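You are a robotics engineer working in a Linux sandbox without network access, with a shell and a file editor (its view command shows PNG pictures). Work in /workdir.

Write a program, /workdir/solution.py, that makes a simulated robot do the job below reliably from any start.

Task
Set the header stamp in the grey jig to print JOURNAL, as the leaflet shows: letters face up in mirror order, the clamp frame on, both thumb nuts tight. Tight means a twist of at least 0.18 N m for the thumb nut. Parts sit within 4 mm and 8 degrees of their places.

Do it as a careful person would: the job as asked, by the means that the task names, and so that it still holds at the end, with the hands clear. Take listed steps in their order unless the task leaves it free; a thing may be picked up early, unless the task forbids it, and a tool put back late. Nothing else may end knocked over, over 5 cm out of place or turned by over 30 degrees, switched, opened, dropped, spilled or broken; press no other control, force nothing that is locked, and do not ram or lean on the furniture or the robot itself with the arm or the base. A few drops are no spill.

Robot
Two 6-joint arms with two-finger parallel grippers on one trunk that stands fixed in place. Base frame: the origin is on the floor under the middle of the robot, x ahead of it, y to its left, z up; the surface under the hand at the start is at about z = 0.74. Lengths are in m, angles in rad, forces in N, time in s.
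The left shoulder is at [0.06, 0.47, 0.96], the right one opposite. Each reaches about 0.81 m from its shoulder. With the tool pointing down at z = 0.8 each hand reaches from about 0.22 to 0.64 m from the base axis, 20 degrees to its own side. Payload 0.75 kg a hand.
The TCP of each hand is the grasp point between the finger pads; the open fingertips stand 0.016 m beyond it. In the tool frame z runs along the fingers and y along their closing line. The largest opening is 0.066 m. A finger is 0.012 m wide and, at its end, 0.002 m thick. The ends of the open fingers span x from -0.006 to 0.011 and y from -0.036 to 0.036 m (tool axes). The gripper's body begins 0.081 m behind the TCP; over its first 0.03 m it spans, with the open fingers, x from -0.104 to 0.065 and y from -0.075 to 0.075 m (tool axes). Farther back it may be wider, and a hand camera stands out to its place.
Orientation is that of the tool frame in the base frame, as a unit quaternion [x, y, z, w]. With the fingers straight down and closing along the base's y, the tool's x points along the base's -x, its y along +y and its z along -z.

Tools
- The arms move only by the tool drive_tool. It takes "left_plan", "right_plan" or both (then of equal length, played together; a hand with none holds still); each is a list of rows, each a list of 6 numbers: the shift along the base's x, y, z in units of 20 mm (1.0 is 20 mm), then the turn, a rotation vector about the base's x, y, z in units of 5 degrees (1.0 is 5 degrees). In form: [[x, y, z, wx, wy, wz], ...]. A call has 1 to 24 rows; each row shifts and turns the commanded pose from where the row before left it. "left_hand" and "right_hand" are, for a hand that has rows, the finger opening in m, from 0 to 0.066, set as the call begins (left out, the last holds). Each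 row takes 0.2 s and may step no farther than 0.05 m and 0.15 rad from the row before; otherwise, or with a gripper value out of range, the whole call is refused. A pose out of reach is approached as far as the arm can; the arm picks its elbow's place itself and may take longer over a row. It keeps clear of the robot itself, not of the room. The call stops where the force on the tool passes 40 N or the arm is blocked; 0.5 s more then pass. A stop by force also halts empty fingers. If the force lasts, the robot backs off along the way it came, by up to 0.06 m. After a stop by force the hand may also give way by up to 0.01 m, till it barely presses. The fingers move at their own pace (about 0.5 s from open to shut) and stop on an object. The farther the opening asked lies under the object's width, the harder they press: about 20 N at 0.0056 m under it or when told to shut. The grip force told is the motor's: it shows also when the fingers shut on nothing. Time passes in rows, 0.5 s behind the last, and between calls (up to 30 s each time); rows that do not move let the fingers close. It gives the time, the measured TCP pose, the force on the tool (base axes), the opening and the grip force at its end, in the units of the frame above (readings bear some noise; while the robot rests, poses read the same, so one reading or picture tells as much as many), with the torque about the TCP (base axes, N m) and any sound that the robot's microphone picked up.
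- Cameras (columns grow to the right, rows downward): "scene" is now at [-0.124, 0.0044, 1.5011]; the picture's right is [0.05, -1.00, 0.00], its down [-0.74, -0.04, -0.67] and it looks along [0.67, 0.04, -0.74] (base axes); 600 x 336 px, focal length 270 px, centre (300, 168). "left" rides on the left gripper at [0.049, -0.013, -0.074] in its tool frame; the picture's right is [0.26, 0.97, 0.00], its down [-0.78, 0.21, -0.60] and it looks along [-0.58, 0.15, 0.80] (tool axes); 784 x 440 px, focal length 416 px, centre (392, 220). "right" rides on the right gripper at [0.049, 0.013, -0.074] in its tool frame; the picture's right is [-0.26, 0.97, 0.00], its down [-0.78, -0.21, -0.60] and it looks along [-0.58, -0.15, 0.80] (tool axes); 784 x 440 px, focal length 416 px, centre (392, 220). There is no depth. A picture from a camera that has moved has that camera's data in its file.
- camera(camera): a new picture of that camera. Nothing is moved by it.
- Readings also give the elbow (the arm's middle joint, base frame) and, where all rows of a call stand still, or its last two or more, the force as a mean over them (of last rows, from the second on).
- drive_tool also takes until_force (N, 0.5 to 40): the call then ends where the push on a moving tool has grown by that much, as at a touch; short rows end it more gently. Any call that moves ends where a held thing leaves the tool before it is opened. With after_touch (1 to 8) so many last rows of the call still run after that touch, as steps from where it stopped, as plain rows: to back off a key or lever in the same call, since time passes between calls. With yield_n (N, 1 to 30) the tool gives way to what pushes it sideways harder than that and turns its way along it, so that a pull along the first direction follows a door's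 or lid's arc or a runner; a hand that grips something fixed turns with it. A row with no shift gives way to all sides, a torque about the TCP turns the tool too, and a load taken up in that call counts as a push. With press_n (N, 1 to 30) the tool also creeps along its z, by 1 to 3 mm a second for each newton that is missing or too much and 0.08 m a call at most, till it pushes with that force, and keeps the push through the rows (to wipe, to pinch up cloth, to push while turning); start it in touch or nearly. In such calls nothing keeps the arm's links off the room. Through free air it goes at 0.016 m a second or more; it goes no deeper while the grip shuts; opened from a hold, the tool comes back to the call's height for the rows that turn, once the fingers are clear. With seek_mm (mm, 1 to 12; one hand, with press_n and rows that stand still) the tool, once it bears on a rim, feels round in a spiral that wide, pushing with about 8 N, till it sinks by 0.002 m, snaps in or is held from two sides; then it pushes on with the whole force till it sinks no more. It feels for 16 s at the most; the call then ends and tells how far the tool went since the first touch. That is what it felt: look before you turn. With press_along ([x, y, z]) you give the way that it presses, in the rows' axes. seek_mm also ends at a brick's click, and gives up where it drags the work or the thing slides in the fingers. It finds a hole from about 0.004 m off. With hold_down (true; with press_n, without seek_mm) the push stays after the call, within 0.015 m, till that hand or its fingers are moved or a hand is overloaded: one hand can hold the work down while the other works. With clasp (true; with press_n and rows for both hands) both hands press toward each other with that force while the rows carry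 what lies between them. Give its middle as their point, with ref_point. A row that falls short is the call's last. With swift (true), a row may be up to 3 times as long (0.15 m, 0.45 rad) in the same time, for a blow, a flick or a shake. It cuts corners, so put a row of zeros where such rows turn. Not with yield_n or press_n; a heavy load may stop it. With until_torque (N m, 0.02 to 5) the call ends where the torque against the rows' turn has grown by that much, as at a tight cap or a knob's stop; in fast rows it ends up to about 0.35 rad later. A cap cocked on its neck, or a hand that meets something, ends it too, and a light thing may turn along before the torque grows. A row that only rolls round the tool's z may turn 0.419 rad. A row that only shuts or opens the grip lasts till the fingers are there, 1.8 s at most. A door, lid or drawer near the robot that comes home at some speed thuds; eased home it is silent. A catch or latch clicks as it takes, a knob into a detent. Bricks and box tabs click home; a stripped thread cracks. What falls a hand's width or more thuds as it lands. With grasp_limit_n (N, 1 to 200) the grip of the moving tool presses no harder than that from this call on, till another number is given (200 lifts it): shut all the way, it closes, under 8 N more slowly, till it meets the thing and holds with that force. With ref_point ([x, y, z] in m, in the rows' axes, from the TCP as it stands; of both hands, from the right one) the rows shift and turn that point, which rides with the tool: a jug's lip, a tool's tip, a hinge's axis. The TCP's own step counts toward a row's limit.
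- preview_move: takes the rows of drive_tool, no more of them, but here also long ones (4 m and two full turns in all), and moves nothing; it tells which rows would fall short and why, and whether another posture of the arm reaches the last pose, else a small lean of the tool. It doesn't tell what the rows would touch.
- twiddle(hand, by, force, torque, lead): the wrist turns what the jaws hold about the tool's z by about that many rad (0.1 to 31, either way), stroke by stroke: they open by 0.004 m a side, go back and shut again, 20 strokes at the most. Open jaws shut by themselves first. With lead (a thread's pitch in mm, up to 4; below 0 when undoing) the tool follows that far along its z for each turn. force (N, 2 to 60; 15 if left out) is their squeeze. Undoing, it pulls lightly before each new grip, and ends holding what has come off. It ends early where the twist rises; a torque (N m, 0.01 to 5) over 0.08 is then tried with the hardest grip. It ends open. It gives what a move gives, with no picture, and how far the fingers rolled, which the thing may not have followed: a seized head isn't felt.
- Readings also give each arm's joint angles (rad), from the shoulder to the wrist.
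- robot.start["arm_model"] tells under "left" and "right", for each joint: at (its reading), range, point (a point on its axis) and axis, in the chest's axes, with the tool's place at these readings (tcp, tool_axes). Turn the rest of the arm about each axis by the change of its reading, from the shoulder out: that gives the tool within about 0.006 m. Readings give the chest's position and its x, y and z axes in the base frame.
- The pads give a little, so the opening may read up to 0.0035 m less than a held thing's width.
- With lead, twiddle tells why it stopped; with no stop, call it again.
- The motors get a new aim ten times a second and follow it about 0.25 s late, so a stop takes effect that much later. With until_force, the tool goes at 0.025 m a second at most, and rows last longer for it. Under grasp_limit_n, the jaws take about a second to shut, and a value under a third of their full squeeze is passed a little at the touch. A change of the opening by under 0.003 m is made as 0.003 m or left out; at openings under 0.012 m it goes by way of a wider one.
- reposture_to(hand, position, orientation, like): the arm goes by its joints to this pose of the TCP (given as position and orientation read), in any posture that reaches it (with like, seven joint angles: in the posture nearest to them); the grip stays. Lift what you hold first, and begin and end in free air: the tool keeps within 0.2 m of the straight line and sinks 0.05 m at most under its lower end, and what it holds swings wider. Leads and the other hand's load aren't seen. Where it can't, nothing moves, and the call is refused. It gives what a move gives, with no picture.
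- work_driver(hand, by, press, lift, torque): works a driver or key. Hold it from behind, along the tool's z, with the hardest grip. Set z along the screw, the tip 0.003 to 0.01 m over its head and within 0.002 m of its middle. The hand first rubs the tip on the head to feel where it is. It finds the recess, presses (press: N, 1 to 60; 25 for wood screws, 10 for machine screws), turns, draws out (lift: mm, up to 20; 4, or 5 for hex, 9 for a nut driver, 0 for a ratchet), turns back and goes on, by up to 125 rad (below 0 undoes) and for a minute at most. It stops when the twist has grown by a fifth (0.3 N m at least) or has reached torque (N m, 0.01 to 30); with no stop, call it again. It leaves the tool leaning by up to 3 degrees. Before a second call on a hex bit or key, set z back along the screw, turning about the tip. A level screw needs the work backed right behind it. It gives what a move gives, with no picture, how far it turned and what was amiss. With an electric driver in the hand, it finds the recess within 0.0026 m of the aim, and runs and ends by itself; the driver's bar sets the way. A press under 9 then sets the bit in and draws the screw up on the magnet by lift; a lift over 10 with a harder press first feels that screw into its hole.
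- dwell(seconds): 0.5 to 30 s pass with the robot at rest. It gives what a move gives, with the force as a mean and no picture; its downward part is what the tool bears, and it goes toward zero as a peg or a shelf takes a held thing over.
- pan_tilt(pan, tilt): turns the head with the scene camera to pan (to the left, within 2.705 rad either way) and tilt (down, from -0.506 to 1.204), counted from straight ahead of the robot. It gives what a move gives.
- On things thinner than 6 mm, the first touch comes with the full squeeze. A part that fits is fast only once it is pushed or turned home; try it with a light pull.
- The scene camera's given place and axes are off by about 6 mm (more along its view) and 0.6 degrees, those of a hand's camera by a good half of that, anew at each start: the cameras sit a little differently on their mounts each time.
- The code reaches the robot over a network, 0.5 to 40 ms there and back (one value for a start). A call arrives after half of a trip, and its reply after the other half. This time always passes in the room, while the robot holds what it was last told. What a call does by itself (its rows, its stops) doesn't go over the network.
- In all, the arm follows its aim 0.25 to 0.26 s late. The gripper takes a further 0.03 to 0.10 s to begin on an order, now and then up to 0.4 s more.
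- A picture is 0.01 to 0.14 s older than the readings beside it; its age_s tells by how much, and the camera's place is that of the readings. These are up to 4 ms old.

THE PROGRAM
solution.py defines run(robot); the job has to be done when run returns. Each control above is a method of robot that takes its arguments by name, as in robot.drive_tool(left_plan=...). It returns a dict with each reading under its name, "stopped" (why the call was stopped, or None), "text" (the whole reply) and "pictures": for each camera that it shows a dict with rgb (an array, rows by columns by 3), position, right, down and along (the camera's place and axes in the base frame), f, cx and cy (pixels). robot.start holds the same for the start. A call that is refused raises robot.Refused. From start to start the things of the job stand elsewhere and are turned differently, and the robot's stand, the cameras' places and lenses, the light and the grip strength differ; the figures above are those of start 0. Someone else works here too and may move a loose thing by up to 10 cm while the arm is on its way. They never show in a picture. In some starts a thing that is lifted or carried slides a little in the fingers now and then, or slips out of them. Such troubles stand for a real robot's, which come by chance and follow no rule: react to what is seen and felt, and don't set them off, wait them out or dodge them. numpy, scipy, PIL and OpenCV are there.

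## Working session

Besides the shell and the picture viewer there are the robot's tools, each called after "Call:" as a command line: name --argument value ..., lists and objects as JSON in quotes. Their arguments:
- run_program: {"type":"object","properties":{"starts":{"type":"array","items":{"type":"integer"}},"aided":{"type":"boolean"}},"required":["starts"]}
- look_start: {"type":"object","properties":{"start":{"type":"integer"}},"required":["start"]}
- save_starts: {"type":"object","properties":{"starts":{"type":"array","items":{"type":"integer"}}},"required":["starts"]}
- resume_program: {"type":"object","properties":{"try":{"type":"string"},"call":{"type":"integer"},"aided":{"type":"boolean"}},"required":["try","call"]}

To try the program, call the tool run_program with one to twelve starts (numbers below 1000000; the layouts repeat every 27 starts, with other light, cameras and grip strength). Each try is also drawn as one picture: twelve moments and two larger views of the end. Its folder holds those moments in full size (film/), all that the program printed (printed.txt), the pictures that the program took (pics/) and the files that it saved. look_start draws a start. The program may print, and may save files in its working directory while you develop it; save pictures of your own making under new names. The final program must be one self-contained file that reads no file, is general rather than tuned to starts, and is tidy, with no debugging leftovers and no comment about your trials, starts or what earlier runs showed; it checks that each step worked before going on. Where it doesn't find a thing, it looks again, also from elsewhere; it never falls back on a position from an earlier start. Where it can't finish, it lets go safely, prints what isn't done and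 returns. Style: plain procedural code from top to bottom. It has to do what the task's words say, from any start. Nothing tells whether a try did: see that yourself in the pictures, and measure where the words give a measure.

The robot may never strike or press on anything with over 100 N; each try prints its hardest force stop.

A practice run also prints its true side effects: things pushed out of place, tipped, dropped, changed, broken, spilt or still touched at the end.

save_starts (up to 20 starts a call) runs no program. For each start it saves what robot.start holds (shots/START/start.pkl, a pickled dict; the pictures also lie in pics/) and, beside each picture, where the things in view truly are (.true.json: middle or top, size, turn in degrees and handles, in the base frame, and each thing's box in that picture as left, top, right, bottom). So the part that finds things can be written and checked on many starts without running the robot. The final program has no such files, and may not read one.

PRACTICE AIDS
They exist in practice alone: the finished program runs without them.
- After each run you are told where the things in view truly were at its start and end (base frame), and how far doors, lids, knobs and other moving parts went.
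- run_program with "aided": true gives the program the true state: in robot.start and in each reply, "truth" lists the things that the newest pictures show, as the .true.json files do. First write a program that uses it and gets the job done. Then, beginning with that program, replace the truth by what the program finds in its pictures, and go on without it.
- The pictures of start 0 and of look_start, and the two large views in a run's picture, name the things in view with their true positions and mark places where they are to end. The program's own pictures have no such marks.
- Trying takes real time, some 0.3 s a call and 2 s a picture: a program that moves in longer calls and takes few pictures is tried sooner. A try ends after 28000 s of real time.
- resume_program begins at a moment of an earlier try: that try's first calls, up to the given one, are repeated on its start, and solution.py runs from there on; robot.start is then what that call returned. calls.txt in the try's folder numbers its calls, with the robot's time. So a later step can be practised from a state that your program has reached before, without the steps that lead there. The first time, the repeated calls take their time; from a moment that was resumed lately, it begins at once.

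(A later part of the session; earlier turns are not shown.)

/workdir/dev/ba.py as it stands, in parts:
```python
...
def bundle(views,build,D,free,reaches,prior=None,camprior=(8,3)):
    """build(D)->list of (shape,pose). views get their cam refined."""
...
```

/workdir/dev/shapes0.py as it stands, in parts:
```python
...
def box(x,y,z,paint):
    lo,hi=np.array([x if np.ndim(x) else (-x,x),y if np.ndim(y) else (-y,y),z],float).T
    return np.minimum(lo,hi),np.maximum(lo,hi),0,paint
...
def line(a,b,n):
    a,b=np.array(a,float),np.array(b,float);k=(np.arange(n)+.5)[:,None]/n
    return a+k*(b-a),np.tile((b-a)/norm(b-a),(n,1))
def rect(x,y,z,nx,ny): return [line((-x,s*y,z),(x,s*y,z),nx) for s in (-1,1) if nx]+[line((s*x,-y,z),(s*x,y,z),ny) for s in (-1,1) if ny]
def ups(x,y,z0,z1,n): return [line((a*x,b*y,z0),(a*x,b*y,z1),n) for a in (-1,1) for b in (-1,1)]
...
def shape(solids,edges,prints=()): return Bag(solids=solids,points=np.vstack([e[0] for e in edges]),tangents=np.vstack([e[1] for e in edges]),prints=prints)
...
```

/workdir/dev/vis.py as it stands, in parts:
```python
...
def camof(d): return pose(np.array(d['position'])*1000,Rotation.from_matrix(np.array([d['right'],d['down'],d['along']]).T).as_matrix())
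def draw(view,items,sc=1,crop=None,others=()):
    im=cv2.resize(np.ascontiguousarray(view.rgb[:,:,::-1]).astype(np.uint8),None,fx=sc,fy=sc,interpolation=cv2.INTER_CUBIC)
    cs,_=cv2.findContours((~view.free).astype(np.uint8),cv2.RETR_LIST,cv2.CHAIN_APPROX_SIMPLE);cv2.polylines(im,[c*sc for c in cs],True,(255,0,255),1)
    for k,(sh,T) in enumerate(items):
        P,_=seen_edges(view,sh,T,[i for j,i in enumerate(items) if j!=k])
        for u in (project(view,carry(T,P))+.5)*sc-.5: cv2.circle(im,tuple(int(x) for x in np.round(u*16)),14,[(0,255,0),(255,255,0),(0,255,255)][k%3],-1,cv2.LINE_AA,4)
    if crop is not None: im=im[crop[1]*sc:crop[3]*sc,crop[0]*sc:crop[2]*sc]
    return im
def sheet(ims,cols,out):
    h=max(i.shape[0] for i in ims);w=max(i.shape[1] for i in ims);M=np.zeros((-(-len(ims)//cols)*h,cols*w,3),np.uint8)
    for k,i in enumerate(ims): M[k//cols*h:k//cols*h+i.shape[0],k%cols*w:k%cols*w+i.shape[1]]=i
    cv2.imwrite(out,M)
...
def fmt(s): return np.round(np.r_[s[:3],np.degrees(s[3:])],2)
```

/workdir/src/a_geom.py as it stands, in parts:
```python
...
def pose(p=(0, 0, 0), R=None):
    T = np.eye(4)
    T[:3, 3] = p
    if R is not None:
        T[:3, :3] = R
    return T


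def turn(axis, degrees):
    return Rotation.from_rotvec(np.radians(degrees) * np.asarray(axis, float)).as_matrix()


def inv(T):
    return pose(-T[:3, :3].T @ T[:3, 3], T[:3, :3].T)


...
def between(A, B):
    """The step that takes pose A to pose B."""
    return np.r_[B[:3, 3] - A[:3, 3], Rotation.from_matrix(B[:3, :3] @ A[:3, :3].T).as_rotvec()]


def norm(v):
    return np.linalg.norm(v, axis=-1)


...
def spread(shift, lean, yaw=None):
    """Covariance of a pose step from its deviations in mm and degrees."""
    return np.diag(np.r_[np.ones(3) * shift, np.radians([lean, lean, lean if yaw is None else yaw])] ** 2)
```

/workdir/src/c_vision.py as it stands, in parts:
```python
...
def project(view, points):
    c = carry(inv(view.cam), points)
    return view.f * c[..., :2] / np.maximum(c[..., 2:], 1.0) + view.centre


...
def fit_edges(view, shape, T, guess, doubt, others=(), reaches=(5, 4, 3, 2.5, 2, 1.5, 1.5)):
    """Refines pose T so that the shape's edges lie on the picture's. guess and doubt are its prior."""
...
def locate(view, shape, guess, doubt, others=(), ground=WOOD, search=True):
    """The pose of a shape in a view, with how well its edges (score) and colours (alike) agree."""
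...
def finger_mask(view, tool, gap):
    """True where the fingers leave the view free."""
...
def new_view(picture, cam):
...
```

View /workdir/v/a.png

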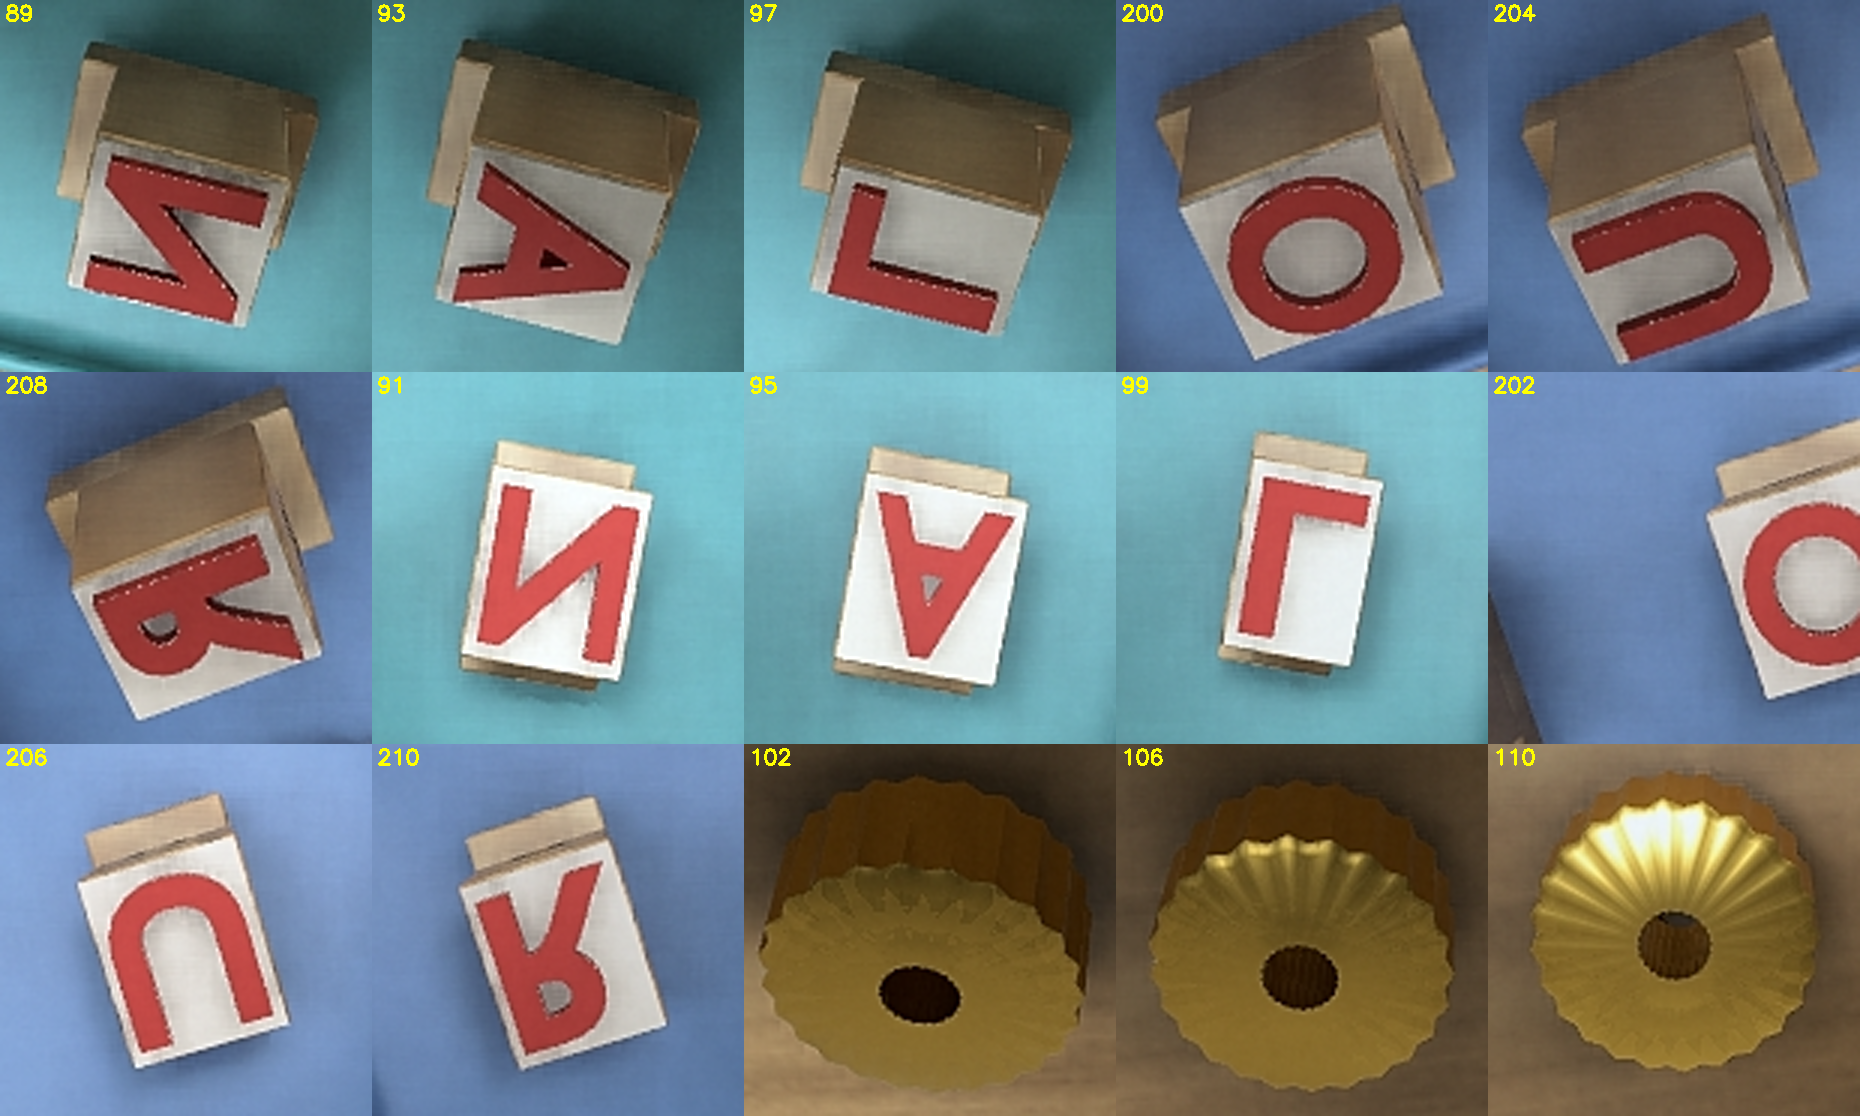

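```bash
cd /workdir && cat > /tmp/l3.py <<'E'
for f in ('src/a_geom.py','src/b_kin.py','dev/shapes0.py','src/c_vision.py','dev/vis.py','dev/ba.py'): exec(open(f).read())
from scipy.optimize import least_squares
L=pickle.load(open('runs/006_start15/log.pkl','rb'))
L7=pickle.load(open('runs/006_start17/log.pkl','rb'))
L5=pickle.load(open('runs/005_start25/log.pkl','rb'))
for k,e in enumerate(L7):
    if e['tag']=='pic' and e['what']!='stamp': print(k,e['h'],e['what']['name'],e['what']['centre'],e['what']['size'],e['what']['yaw'])
D=dict(fx=14.,fz=5.,bx=10.,bz=30.5,pz=31.,pi=.2,wJ=12.,wO=18.,wU=16.,wR=16.,wN=17.,wA=18.,wL=14.)
def letter(d,n):
    w=d['w'+n]/2;d=Bag(**d)
    S=[box(d.fx,w,(0,d.fz),BEECH),box(d.bx,w,(d.fz,d.bz),BEECH),box(d.bx-d.pi,w-d.pi,(d.bz,d.pz),WHITE)]
    E=rect(d.fx,w,0,20,12)+rect(d.fx,w,d.fz,0,12)+ups(d.fx,w,0,d.fz,4)+ups(d.bx,w,d.fz,d.bz,14)+rect(d.bx-d.pi,w-d.pi,d.pz,18,14)
    E+=[line((a*d.bx,b*w,d.fz),(a*d.fx,b*w,d.fz),3) for a in (-1,1) for b in (-1,1)]
    return shape(S,E)
names={89:'N',91:'N',93:'A',95:'A',97:'L',99:'L',200:'O',202:'O',204:'U',206:'U',208:'R',210:'R'}
views=[];order='JOURNAL'
def add(e,n):
    t=e['what'];v=new_view(e['pic'],camof(e['pic']));v.free=finger_mask(v,e['tool'],66)
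    g=pose((t['centre'][0]*1000,t['centre'][1]*1000,744),turn(Z,t['yaw']+90))
    sh=letter(D,n);sh.solids[-1]=box(10,D['w'+n]/2,(30.5,31),((215,150,150),(170,160,150)))
    f=locate(v,sh,g,spread(6,2.5),ground=(90,165,170) if e['h']=='left' else (110,135,185))
    print(n,fmt(between(g,f.pose)),round(f.score,2),round(f.alike,2))
    v.cam=inv(f.pose)@v.cam;v.only=[order.index(n)];v.n=n;views.append(v)
for k,n in names.items(): add(L[k],n)
W={0.012:'J',0.018:'A',0.014:'L',0.017:'N'}
for k,e in enumerate(L7):
    if e['tag']=='pic' and e['what']!='stamp' and e['what']['size'][0]==0.012: add(e,'J')
build=lambda d:[(letter(d,n),np.eye(4)) for n in order]
D=bundle(views,build,D,[k for k in D if k not in('fx','bz','pi')],[4,3,3,2,2,1.5,1.5,1.5],camprior=(20,10))
ims=[]
for v in views:
    c=project(v,[0,0,18.]).astype(int);c=np.clip(c,62,[784-62,440-62]);ims.append(draw(v,[build(D)[v.only[0]]],3,(c[0]-62,c[1]-62,c[0]+62,c[1]+62)))
sheet(ims,5,'v/a.png');pickle.dump((D,views),open('/tmp/let.pkl','wb'))
E
python3 /tmp/l3.py
```

```text
89 left letter block [0.504, 0.186, 0.76] [0.012, 0.028, 0.033] -59.0
91 left letter block [0.504, 0.186, 0.76] [0.012, 0.028, 0.033] -59.0
93 left letter block [0.561, 0.22, 0.76] [0.017, 0.028, 0.033] -59.0
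95 left letter block [0.478, 0.229, 0.76] [0.018, 0.028, 0.033] -59.0
97 left letter block [0.478, 0.229, 0.76] [0.018, 0.028, 0.033] -59.0
99 left letter block [0.535, 0.263, 0.76] [0.014, 0.028, 0.033] -59.0
101 left letter block [0.535, 0.263, 0.76] [0.014, 0.028, 0.033] -59.0
190 right letter block [0.405, -0.23, 0.76] [0.018, 0.028, 0.033] -84.0
192 right letter block [0.405, -0.23, 0.76] [0.018, 0.028, 0.033] -84.0
194 right letter block [0.471, -0.223, 0.76] [0.016, 0.028, 0.033] -84.0
196 right letter block [0.471, -0.223, 0.76] [0.016, 0.028, 0.033] -84.0
198 right letter block [0.411, -0.28, 0.76] [0.016, 0.028, 0.033] -84.0
200 right letter block [0.411, -0.28, 0.76] [0.016, 0.028, 0.033] -84.0
203 right thumb nut [0.295, -0.307, 0.746] [0.026, 0.026, 0.013] 54.0
207 right thumb nut [0.295, -0.307, 0.746] [0.026, 0.026, 0.013] 54.0
N [ 4.46 -3.42 -1.94 -2.07 -2.97  1.55] 0.78 0.77
N [-0.58 -0.1  -7.67  1.43  0.18  2.5 ] 0.81 0.73
A [ 4.25 -3.37 -3.77 -1.82 -2.93  1.37] 0.83 0.79
A [-0.33  1.7  -6.94  1.58 -0.08  1.77] 0.69 0.68
L [ 4.2  -2.24 -4.48  0.2  -2.88  1.55] 0.77 0.8
L [-0.28  1.71 -7.98  2.16  0.02  1.74] 0.85 0.69
O [-1.39 -2.59 -1.78 -1.51 -0.9   4.84] 0.74 0.75
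O [ 1.7  -0.66 -2.66 -2.28 -0.96  5.07] 0.87 0.72
U [-2.65 -2.63  0.16 -1.01 -1.93  1.77] 0.57 0.75
U [ 1.28  0.48 -2.11 -1.5  -1.12  3.99] 0.8 0.7
R [-1.91 -3.38  2.19 -1.16 -2.73  4.75] 0.76 0.77
R [ 1.29 -0.48 -1.98 -2.25 -0.69  5.41] 0.85 0.71
J [-0.47  2.62 -2.95  0.17 -1.46  2.05] 0.64 0.81
J [-2.19 -0.15 -2.35  1.27  0.62  2.06] 0.69 0.71
4 med 0.229 in 0.852
3 med 0.219 in 0.88
3 med 0.218 in 0.891
2 med 0.202 in 0.892
2 med 0.204 in 0.886
1.5 med 0.179 in 0.871
1.5 med 0.181 in 0.858
1.5 med 0.185 in 0.869
fz=8.71(0.27) bx=9.84(0.03) pz=34.44(0.47) wJ=12.05(0.09) wO=17.77(0.12) wU=16.29(0.11) wR=15.80(0.11) wN=16.79(0.12) wA=17.54(0.13) wL=13.41(0.11)
```

View /workdir/v/a.png

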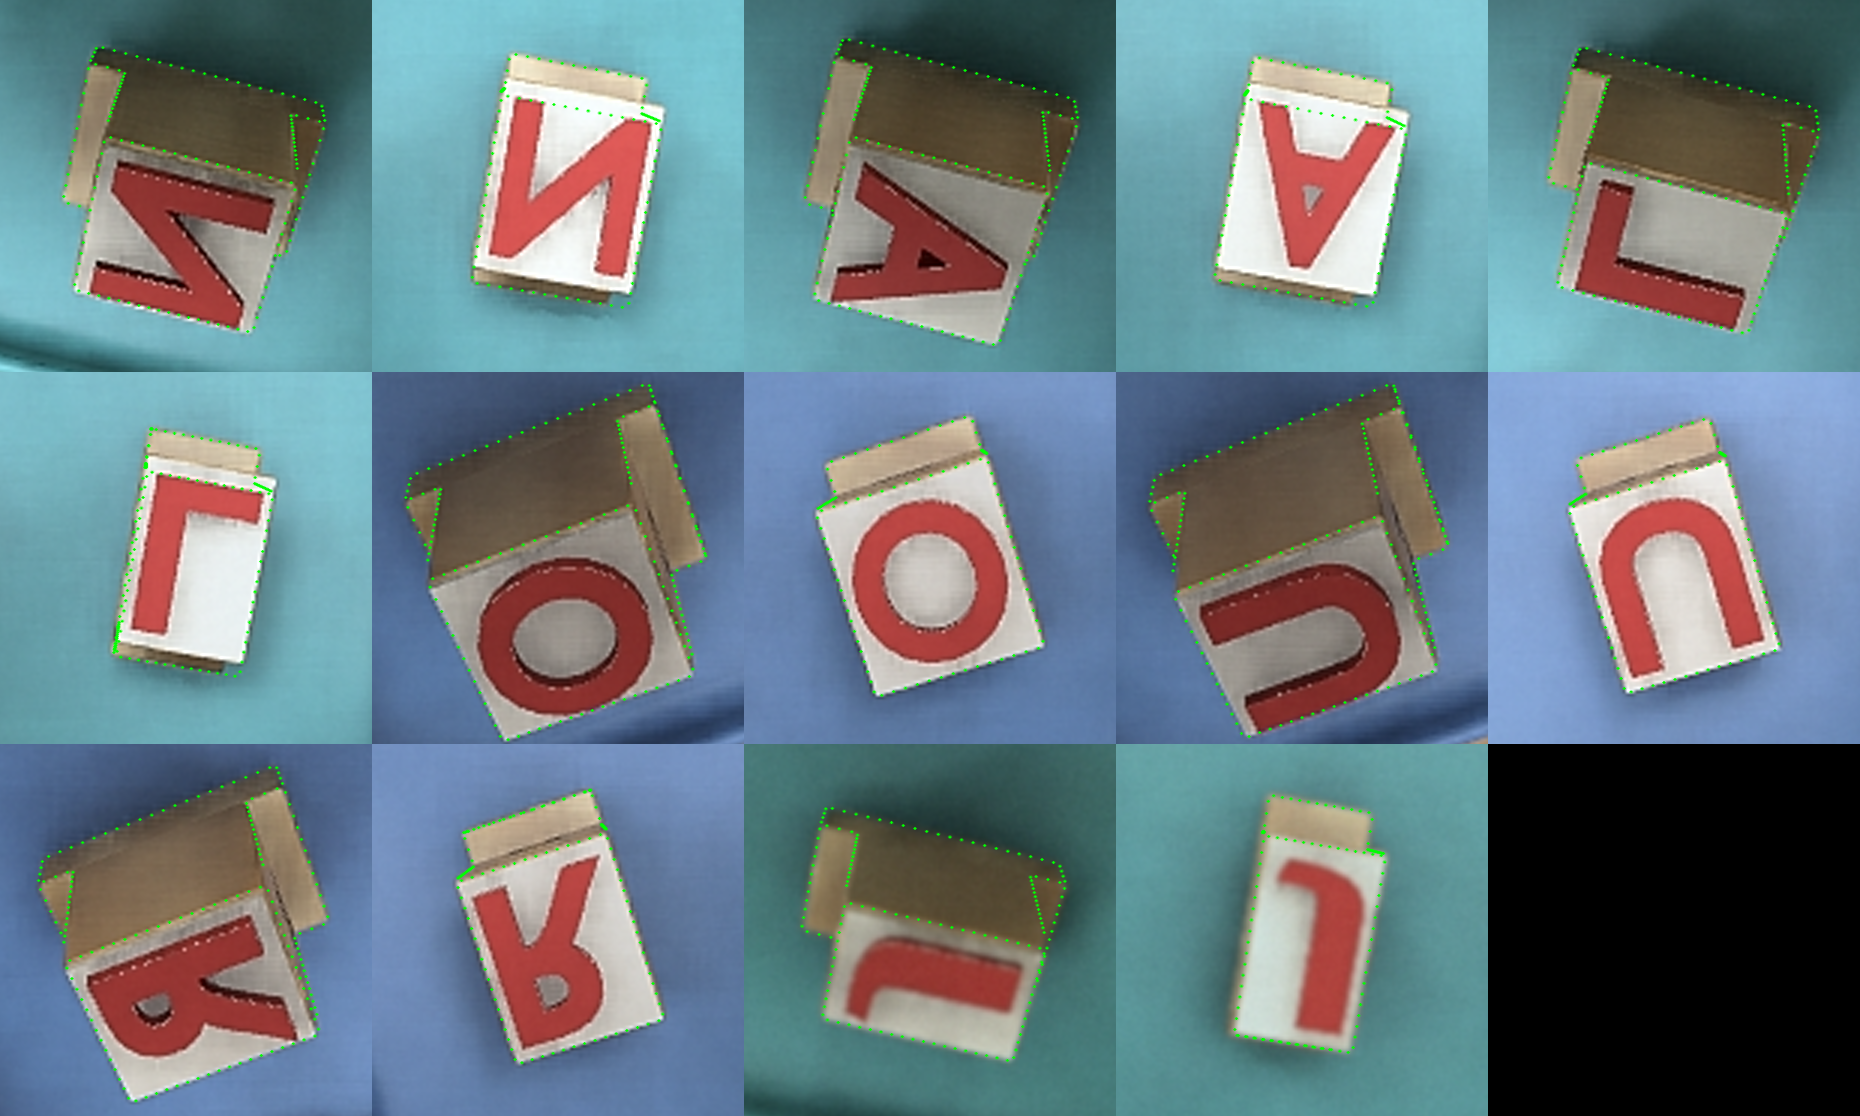

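```bash
cd /workdir && cat > src/b_shapes.py <<'E'


# ---------------------------------------------------------------- the parts' shapes (origin: middle of the underside)

INK = 5
WOOD, RED = (195, 150, 100), (175, 42, 42)
BRASS, GREY = ((165, 125, 40), (115, 70, 18)), ((75, 80, 90), (55, 58, 62))
WALNUT, STEEL = ((105, 72, 58), (70, 45, 32)), ((185, 185, 190), (165, 165, 168))
BLACK, BEECH = ((52, 55, 63), (38, 39, 42)), ((170, 135, 95), (125, 95, 62))
WHITE, SHADE = ((205, 200, 195), (170, 160, 150)), ((45, 25, 12), (45, 25, 12))
SIDES = (-1, 1)
FLOOR, RIM, POCKET_END, STUD_Y, STUD_TOP = 30.0, 38.0, 56.9, 92.1, 58.0


def box(x, y, z, paint):
    ends = np.array([x if np.ndim(x) else (-x, x), y if np.ndim(y) else (-y, y), z], float)
    return ends.min(1), ends.max(1), 0, paint


def post(y, radius, z, paint):
    return np.array([-radius, y - radius, z[0]], float), np.array([radius, y + radius, z[1]], float), radius, paint


def line(a, b, n):
    a, b = np.array(a, float), np.array(b, float)
    return a + (np.arange(n) + 0.5)[:, None] / n * (b - a), np.tile((b - a) / norm(b - a), (n, 1))


def rect(x, y, z, nx, ny):
    return [line((-x, s * y, z), (x, s * y, z), nx) for s in SIDES] + [line((s * x, -y, z), (s * x, y, z), ny) for s in SIDES]


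def uprights(x, y, z, n):
    return [line((a * x, b * y, z[0]), (a * x, b * y, z[1]), n) for a in SIDES for b in SIDES]


def ring(y, radius, z, n):
    a = np.arange(n) * 2 * np.pi / n
    return np.c_[radius * np.cos(a), y + radius * np.sin(a), z + 0 * a], np.c_[-np.sin(a), np.cos(a), 0 * a]


def assembled(solids, edges, prints=()):
    return Bag(solids=solids, prints=prints, points=np.vstack([e[0] for e in edges]), tangents=np.vstack([e[1] for e in edges]))


def stamp_shape():
    solids = [box(31.55, 115.6, (0, 18), GREY), box(22.3, 106.3, (18, FLOOR), WALNUT), box(12, 138, (0, 3.6), GREY)]
    edges = (rect(19.5, 61.9, RIM, 16, 40) + rect(19.5, 61.9, FLOOR, 12, 30) + uprights(19.5, 61.9, (FLOOR, RIM), 3)
             + rect(14.45, POCKET_END, FLOOR, 12, 30) + rect(14.45, POCKET_END, 36.55, 8, 20) + rect(15.6, 58.05, RIM, 8, 20)
             + rect(31.55, 115.6, 18, 14, 40) + rect(12, 138, 3.6, 7, 0))
    for s in SIDES:
        for x, y, top in ((14.45, POCKET_END, 36.55), (15.6, 58.05, RIM)):
            solids += [box((s * x, s * 19.5), 61.9, (FLOOR, top), BRASS), box(19.5, (s * y, s * 61.9), (FLOOR, top), BRASS)]
        solids += [post(s * STUD_Y, 11, (FLOOR, RIM), BRASS), post(s * STUD_Y, 3, (RIM, STUD_TOP - 1), STEEL),
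                   post(s * 128.4, 4.5, (3.6, 6.5), STEEL)]
        edges += [ring(s * STUD_Y, 11, RIM, 28), ring(s * STUD_Y, 11, FLOOR, 28), ring(s * STUD_Y, 2, STUD_TOP, 10),
                  ring(s * 128.4, 4.5, 6.5, 12)] + [line((a * 12, s * 117, 3.6), (a * 12, s * 137, 3.6), 6) for a in SIDES]
    return assembled(solids, edges)


def frame_shape():
    solids, edges = [], uprights(19.9, 106, (0.2, 7.7), 3)
    for z in (0.2, 7.7):
        edges += rect(19.9, 106, z, 14, 50) + rect(10.95, 57.85, z, 8, 30)
    for s in SIDES:
        solids += [box((s * 10.95, s * 19.9), 106, (0.2, 7.7), BLACK), box(19.9, (s * 57.85, s * 106), (0.2, 7.7), BLACK)]
        edges += [ring(s * STUD_Y, 3.7, 7.7, 14)]
    return assembled(solids, edges)


STAMP, FRAME = stamp_shape(), frame_shape()
FINGER_PARTS = [np.array([[x, y, z] for x, y, z in ((5, 0, 16.5), (-5, 0, 16.5), (5, 2, 16.5), (-5, 2, 16.5), (21, 0, -45),
                                                    (-18, 0, -45), (21, 21, -45), (-18, 21, -45))], float),
                np.array([[x, y, z] for y in (0, 26) for x, z in ((20, -43), (25.5, -48), (28, -55), (27, -62), (-10, -62),
                                                                   (-10, -45))], float)]
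E
cat > /tmp/k1.py <<'E'
for f in ('src/a_geom.py','src/b_kin.py','src/b_shapes.py','src/c_vision.py','dev/vis.py'): exec(open(f).read())
out=[];ims=[]
for run,sxy in (('006_start15',(465,20)),('006_start17',None)):
    L=pickle.load(open(f'runs/{run}/log.pkl','rb'))
    t=[t for t in L[0]['r']['truth'] if t['name']=='header stamp block'][0];g=pose((t['centre'][0]*1000,t['centre'][1]*1000,740))
    for k,e in enumerate(L):
        if e['tag']=='pic' and e['what']=='stamp':
            v=new_view(e['pic'],camof(e['pic']));v.free=finger_mask(v,e['tool'],66)
            f=locate(v,STAMP,g,spread(7,2.5))
            f2=fit_edges(v,STAMP,f.pose,f.pose,spread(7,2.5),reaches=(3,2,2,1.5,1.5,1.5))
            print(run,k,e['h'],fmt(between(g,f2.pose)),round(f2.score,2),round(f.alike,2),f2.count,fmt(np.sqrt(np.diag(np.linalg.inv(f2.known+np.eye(6)*1e-3)))))
            out.append(dict(run=run,k=k,h=e['h'],g=g,fit=f2,cam=v.cam,tool=e['tool'],q=e['q'],r=e['r']))
            if run=='006_start15': ims.append(cv2.resize(draw(v,[(STAMP,f2.pose)]),None,fx=.5,fy=.5,interpolation=cv2.INTER_AREA))
pickle.dump(out,open('/tmp/k1.pkl','wb'));sheet(ims,5,'v/a.png')
E
python3 /tmp/k1.py
```

```text
006_start15 3 left [ 4.34 -6.75 -2.58 -0.85 -2.34  2.71] 0.94 0.63 368 [0.14 0.4  0.26 0.24 0.22 0.06]
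006_start15 20 left [ 1.89 -8.97 -1.76 -0.09 -2.67  2.82] 0.94 0.6 359 [0.13 0.16 0.35 0.16 0.19 0.06]
006_start15 37 left [ 6.68 -6.12 -1.41 -0.97 -3.01  2.2 ] 0.92 0.79 554 [0.09 0.16 0.14 0.08 0.15 0.03]
006_start15 54 left [ 2.77 -7.34 -6.86  0.12 -2.81  1.65] 0.58 0.48 177 [0.49 0.27 0.87 0.27 0.26 0.24]
006_start15 71 left [ 1.15 -4.89 -3.84 -0.33 -1.74  2.82] 0.92 0.43 305 [0.14 0.37 0.23 0.21 0.21 0.07]
006_start15 73 left [-0.25 -6.14 -2.61  0.77  0.32  4.66] 0.44 0.53 341 [0.27 0.27 0.54 0.43 0.46 0.09]
006_start15 75 left [ 2.72 -6.24  0.08 -0.9  -3.06  2.46] 0.73 0.76 456 [0.19 0.08 0.22 0.13 0.25 0.08]
006_start15 77 left [ 5.19 -7.47  5.72 -1.6  -3.4   2.15] 0.94 0.9 368 [0.92 0.32 0.94 0.28 0.37 0.27]
006_start15 79 left [ 9.97 -4.82  6.78 -1.39 -3.35  1.85] 0.92 0.83 565 [0.37 0.3  0.34 0.15 0.28 0.12]
006_start15 81 left [10.91 -6.23 -0.33 -0.99 -3.26  1.99] 0.91 0.8 550 [0.12 0.24 0.22 0.1  0.19 0.04]
006_start15 83 left [ -1.86 -12.95   2.64  -2.55  -2.51   1.33] 0.91 0.81 419 [0.13 0.05 0.08 0.08 0.16 0.06]
006_start15 85 left [ 6.46 -8.17 -1.99 -0.41 -2.45  2.47] 0.85 0.67 461 [0.13 0.15 0.19 0.12 0.17 0.06]
006_start15 87 left [ -4.21 -15.03   5.98  -3.29  -2.53   0.52] 0.9 0.91 339 [1.32 0.4  0.73 0.34 0.31 0.55]
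006_start15 114 right [-2.8  -5.35 -6.26 -3.05 -2.06  4.31] 0.94 0.66 319 [0.14 0.39 0.32 0.26 0.22 0.08]
006_start15 131 right [ 5.3  -5.01 -5.77 -3.18 -2.16  4.35] 0.94 0.63 383 [0.1  0.17 0.3  0.15 0.18 0.05]
006_start15 148 right [-7.11 -5.86 -6.64 -3.15 -1.44  4.43] 0.94 0.8 529 [0.09 0.16 0.16 0.08 0.14 0.04]
006_start15 165 right [ 0.8  -5.68 -6.51 -3.25 -1.44  4.2 ] 0.93 0.38 202 [0.23 0.19 0.47 0.19 0.18 0.13]
006_start15 182 right [-4.75 -2.46 -6.81 -2.81 -2.51  4.81] 0.95 0.43 290 [0.13 0.36 0.26 0.21 0.2  0.08]
006_start15 184 right [ 2.67 -2.37 -6.29 -2.98 -2.41  4.81] 0.97 0.63 372 [0.1  0.07 0.11 0.24 0.19 0.05]
006_start15 186 right [ 1.97 -0.16 -2.48 -3.13 -1.89  4.15] 0.87 0.83 474 [0.17 0.07 0.16 0.13 0.2  0.08]
006_start15 188 right [ 6.4   2.37  2.02 -2.87 -1.97  3.83] 0.93 0.88 372 [1.   0.32 0.94 0.27 0.38 0.26]
006_start15 190 right [-6.79  2.64 -4.51 -2.91 -1.54  4.66] 0.93 0.9 544 [0.35 0.3  0.35 0.16 0.27 0.13]
006_start15 192 right [-10.24  -7.15  -7.72  -3.28  -0.99   4.4 ] 0.91 0.83 604 [0.12 0.24 0.24 0.1  0.18 0.04]
006_start15 194 right [ 2.75  0.54 -1.18 -3.73 -2.27  4.16] 0.9 0.87 396 [0.15 0.06 0.1  0.09 0.18 0.07]
006_start15 196 right [-1.84 -9.93 -7.26 -3.23 -2.04  4.39] 0.9 0.7 352 [0.21 0.24 0.33 0.19 0.25 0.09]
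006_start15 198 right [ 6.6   9.17  6.38 -3.53  0.25  3.54] 0.78 0.87 366 [1.64 0.45 0.77 0.26 0.36 0.5 ]
006_start17 3 left [ 0.87 -1.49 -4.53 -0.47  0.22  2.03] 0.81 0.59 353 [0.15 0.44 0.34 0.31 0.25 0.08]
006_start17 20 left [ 0.84 -2.22 -2.63  0.21  0.23  2.29] 0.82 0.68 372 [0.14 0.19 0.39 0.17 0.22 0.06]
006_start17 37 left [ 3.33  2.01 -3.15  0.03 -0.43  2.07] 0.79 0.78 550 [0.1  0.21 0.18 0.1  0.17 0.04]
006_start17 54 left [ 4.46 -1.64 -3.03  0.19 -0.29  2.34] 0.8 0.63 206 [0.31 0.19 0.6  0.23 0.23 0.17]
006_start17 71 left [-1.59  0.31 -4.05  0.25  0.72  2.03] 0.85 0.41 298 [0.15 0.39 0.28 0.26 0.23 0.09]
006_start17 73 left [-0.27 -2.39 -1.93  0.31  0.64  1.96] 0.84 0.66 337 [0.12 0.11 0.19 0.29 0.22 0.06]
006_start17 75 left [ 0.21  1.31 -3.3   0.16 -0.52  2.12] 0.64 0.77 405 [0.25 0.11 0.29 0.16 0.29 0.11]
006_start17 77 left [ 0.54  5.27 -1.53  0.14 -1.04  2.09] 0.78 0.92 395 [1.05 0.43 1.09 0.31 0.43 0.28]
006_start17 79 left [ 4.23  6.3  -1.28  0.31 -1.29  2.21] 0.78 0.87 565 [0.39 0.29 0.37 0.17 0.34 0.13]
006_start17 81 left [ 6.08  1.84 -3.31 -0.12 -0.53  2.07] 0.77 0.76 601 [0.13 0.24 0.23 0.11 0.22 0.05]
006_start17 83 left [-0.76 -2.66 -2.76 -0.9  -0.2   1.83] 0.75 0.84 461 [0.17 0.07 0.1  0.12 0.21 0.08]
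006_start17 85 left [ 1.86 -0.64 -4.46 -1.39  5.83  2.14] 0.42 0.48 411 [0.2  0.33 0.39 0.27 0.32 0.12]
006_start17 87 left [ 0.62  2.61 -1.33 -1.12 -1.39  1.34] 0.74 0.87 384 [0.59 0.15 0.29 0.39 0.3  0.6 ]
006_start17 104 right [ 1.44 -1.28 -5.4  -2.18 -0.55  0.56] 0.93 0.81 329 [0.15 0.39 0.31 0.25 0.22 0.07]
006_start17 121 right [-2.52 -0.6  -4.35 -2.22 -0.98  0.12] 0.95 0.59 349 [0.12 0.17 0.31 0.15 0.18 0.05]
006_start17 138 right [ 2.69 -2.77 -5.64 -2.27 -0.89  0.53] 0.94 0.83 530 [0.1  0.17 0.17 0.09 0.15 0.04]
006_start17 155 right [-0.71 -1.19 -4.8  -2.28 -1.41  0.28] 0.94 0.33 209 [0.23 0.17 0.47 0.19 0.18 0.13]
006_start17 172 right [-2.13  0.27 -5.76 -2.04 -0.17  1.21] 0.94 0.47 299 [0.13 0.35 0.24 0.2  0.2  0.08]
006_start17 174 right [-5.85  1.35 -4.39 -2.11 -0.64  0.86] 0.96 0.66 335 [0.11 0.07 0.12 0.25 0.19 0.05]
006_start17 176 right [ 1.13 -4.4  -2.86 -2.01 -1.21  0.42] 0.83 0.83 414 [0.18 0.08 0.19 0.13 0.23 0.08]
006_start17 178 right [ 5.83 -6.38  2.93 -1.57 -1.67  0.09] 0.93 0.89 394 [0.93 0.35 0.93 0.27 0.36 0.25]
006_start17 180 right [ 4.64 -4.6  -2.69 -1.75 -1.21  0.59] 0.89 0.87 564 [0.36 0.29 0.36 0.16 0.27 0.12]
006_start17 182 right [ 4.13 -4.25 -6.44 -2.22 -0.82  0.48] 0.88 0.84 605 [0.13 0.23 0.22 0.1  0.19 0.04]
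006_start17 184 right [ 0.08  1.35 -1.5  -1.13 -1.05  0.81] 0.86 0.88 434 [0.14 0.05 0.09 0.1  0.17 0.07]
006_start17 186 right [ 1.2  -0.73 -4.88 -2.47 -0.93  0.63] 0.84 0.74 401 [0.19 0.23 0.29 0.17 0.22 0.08]
006_start17 188 right [ 4.64  1.22  4.58 -0.77  0.74  0.28] 0.75 0.85 386 [0.76 0.21 0.37 0.38 0.28 0.62]
```

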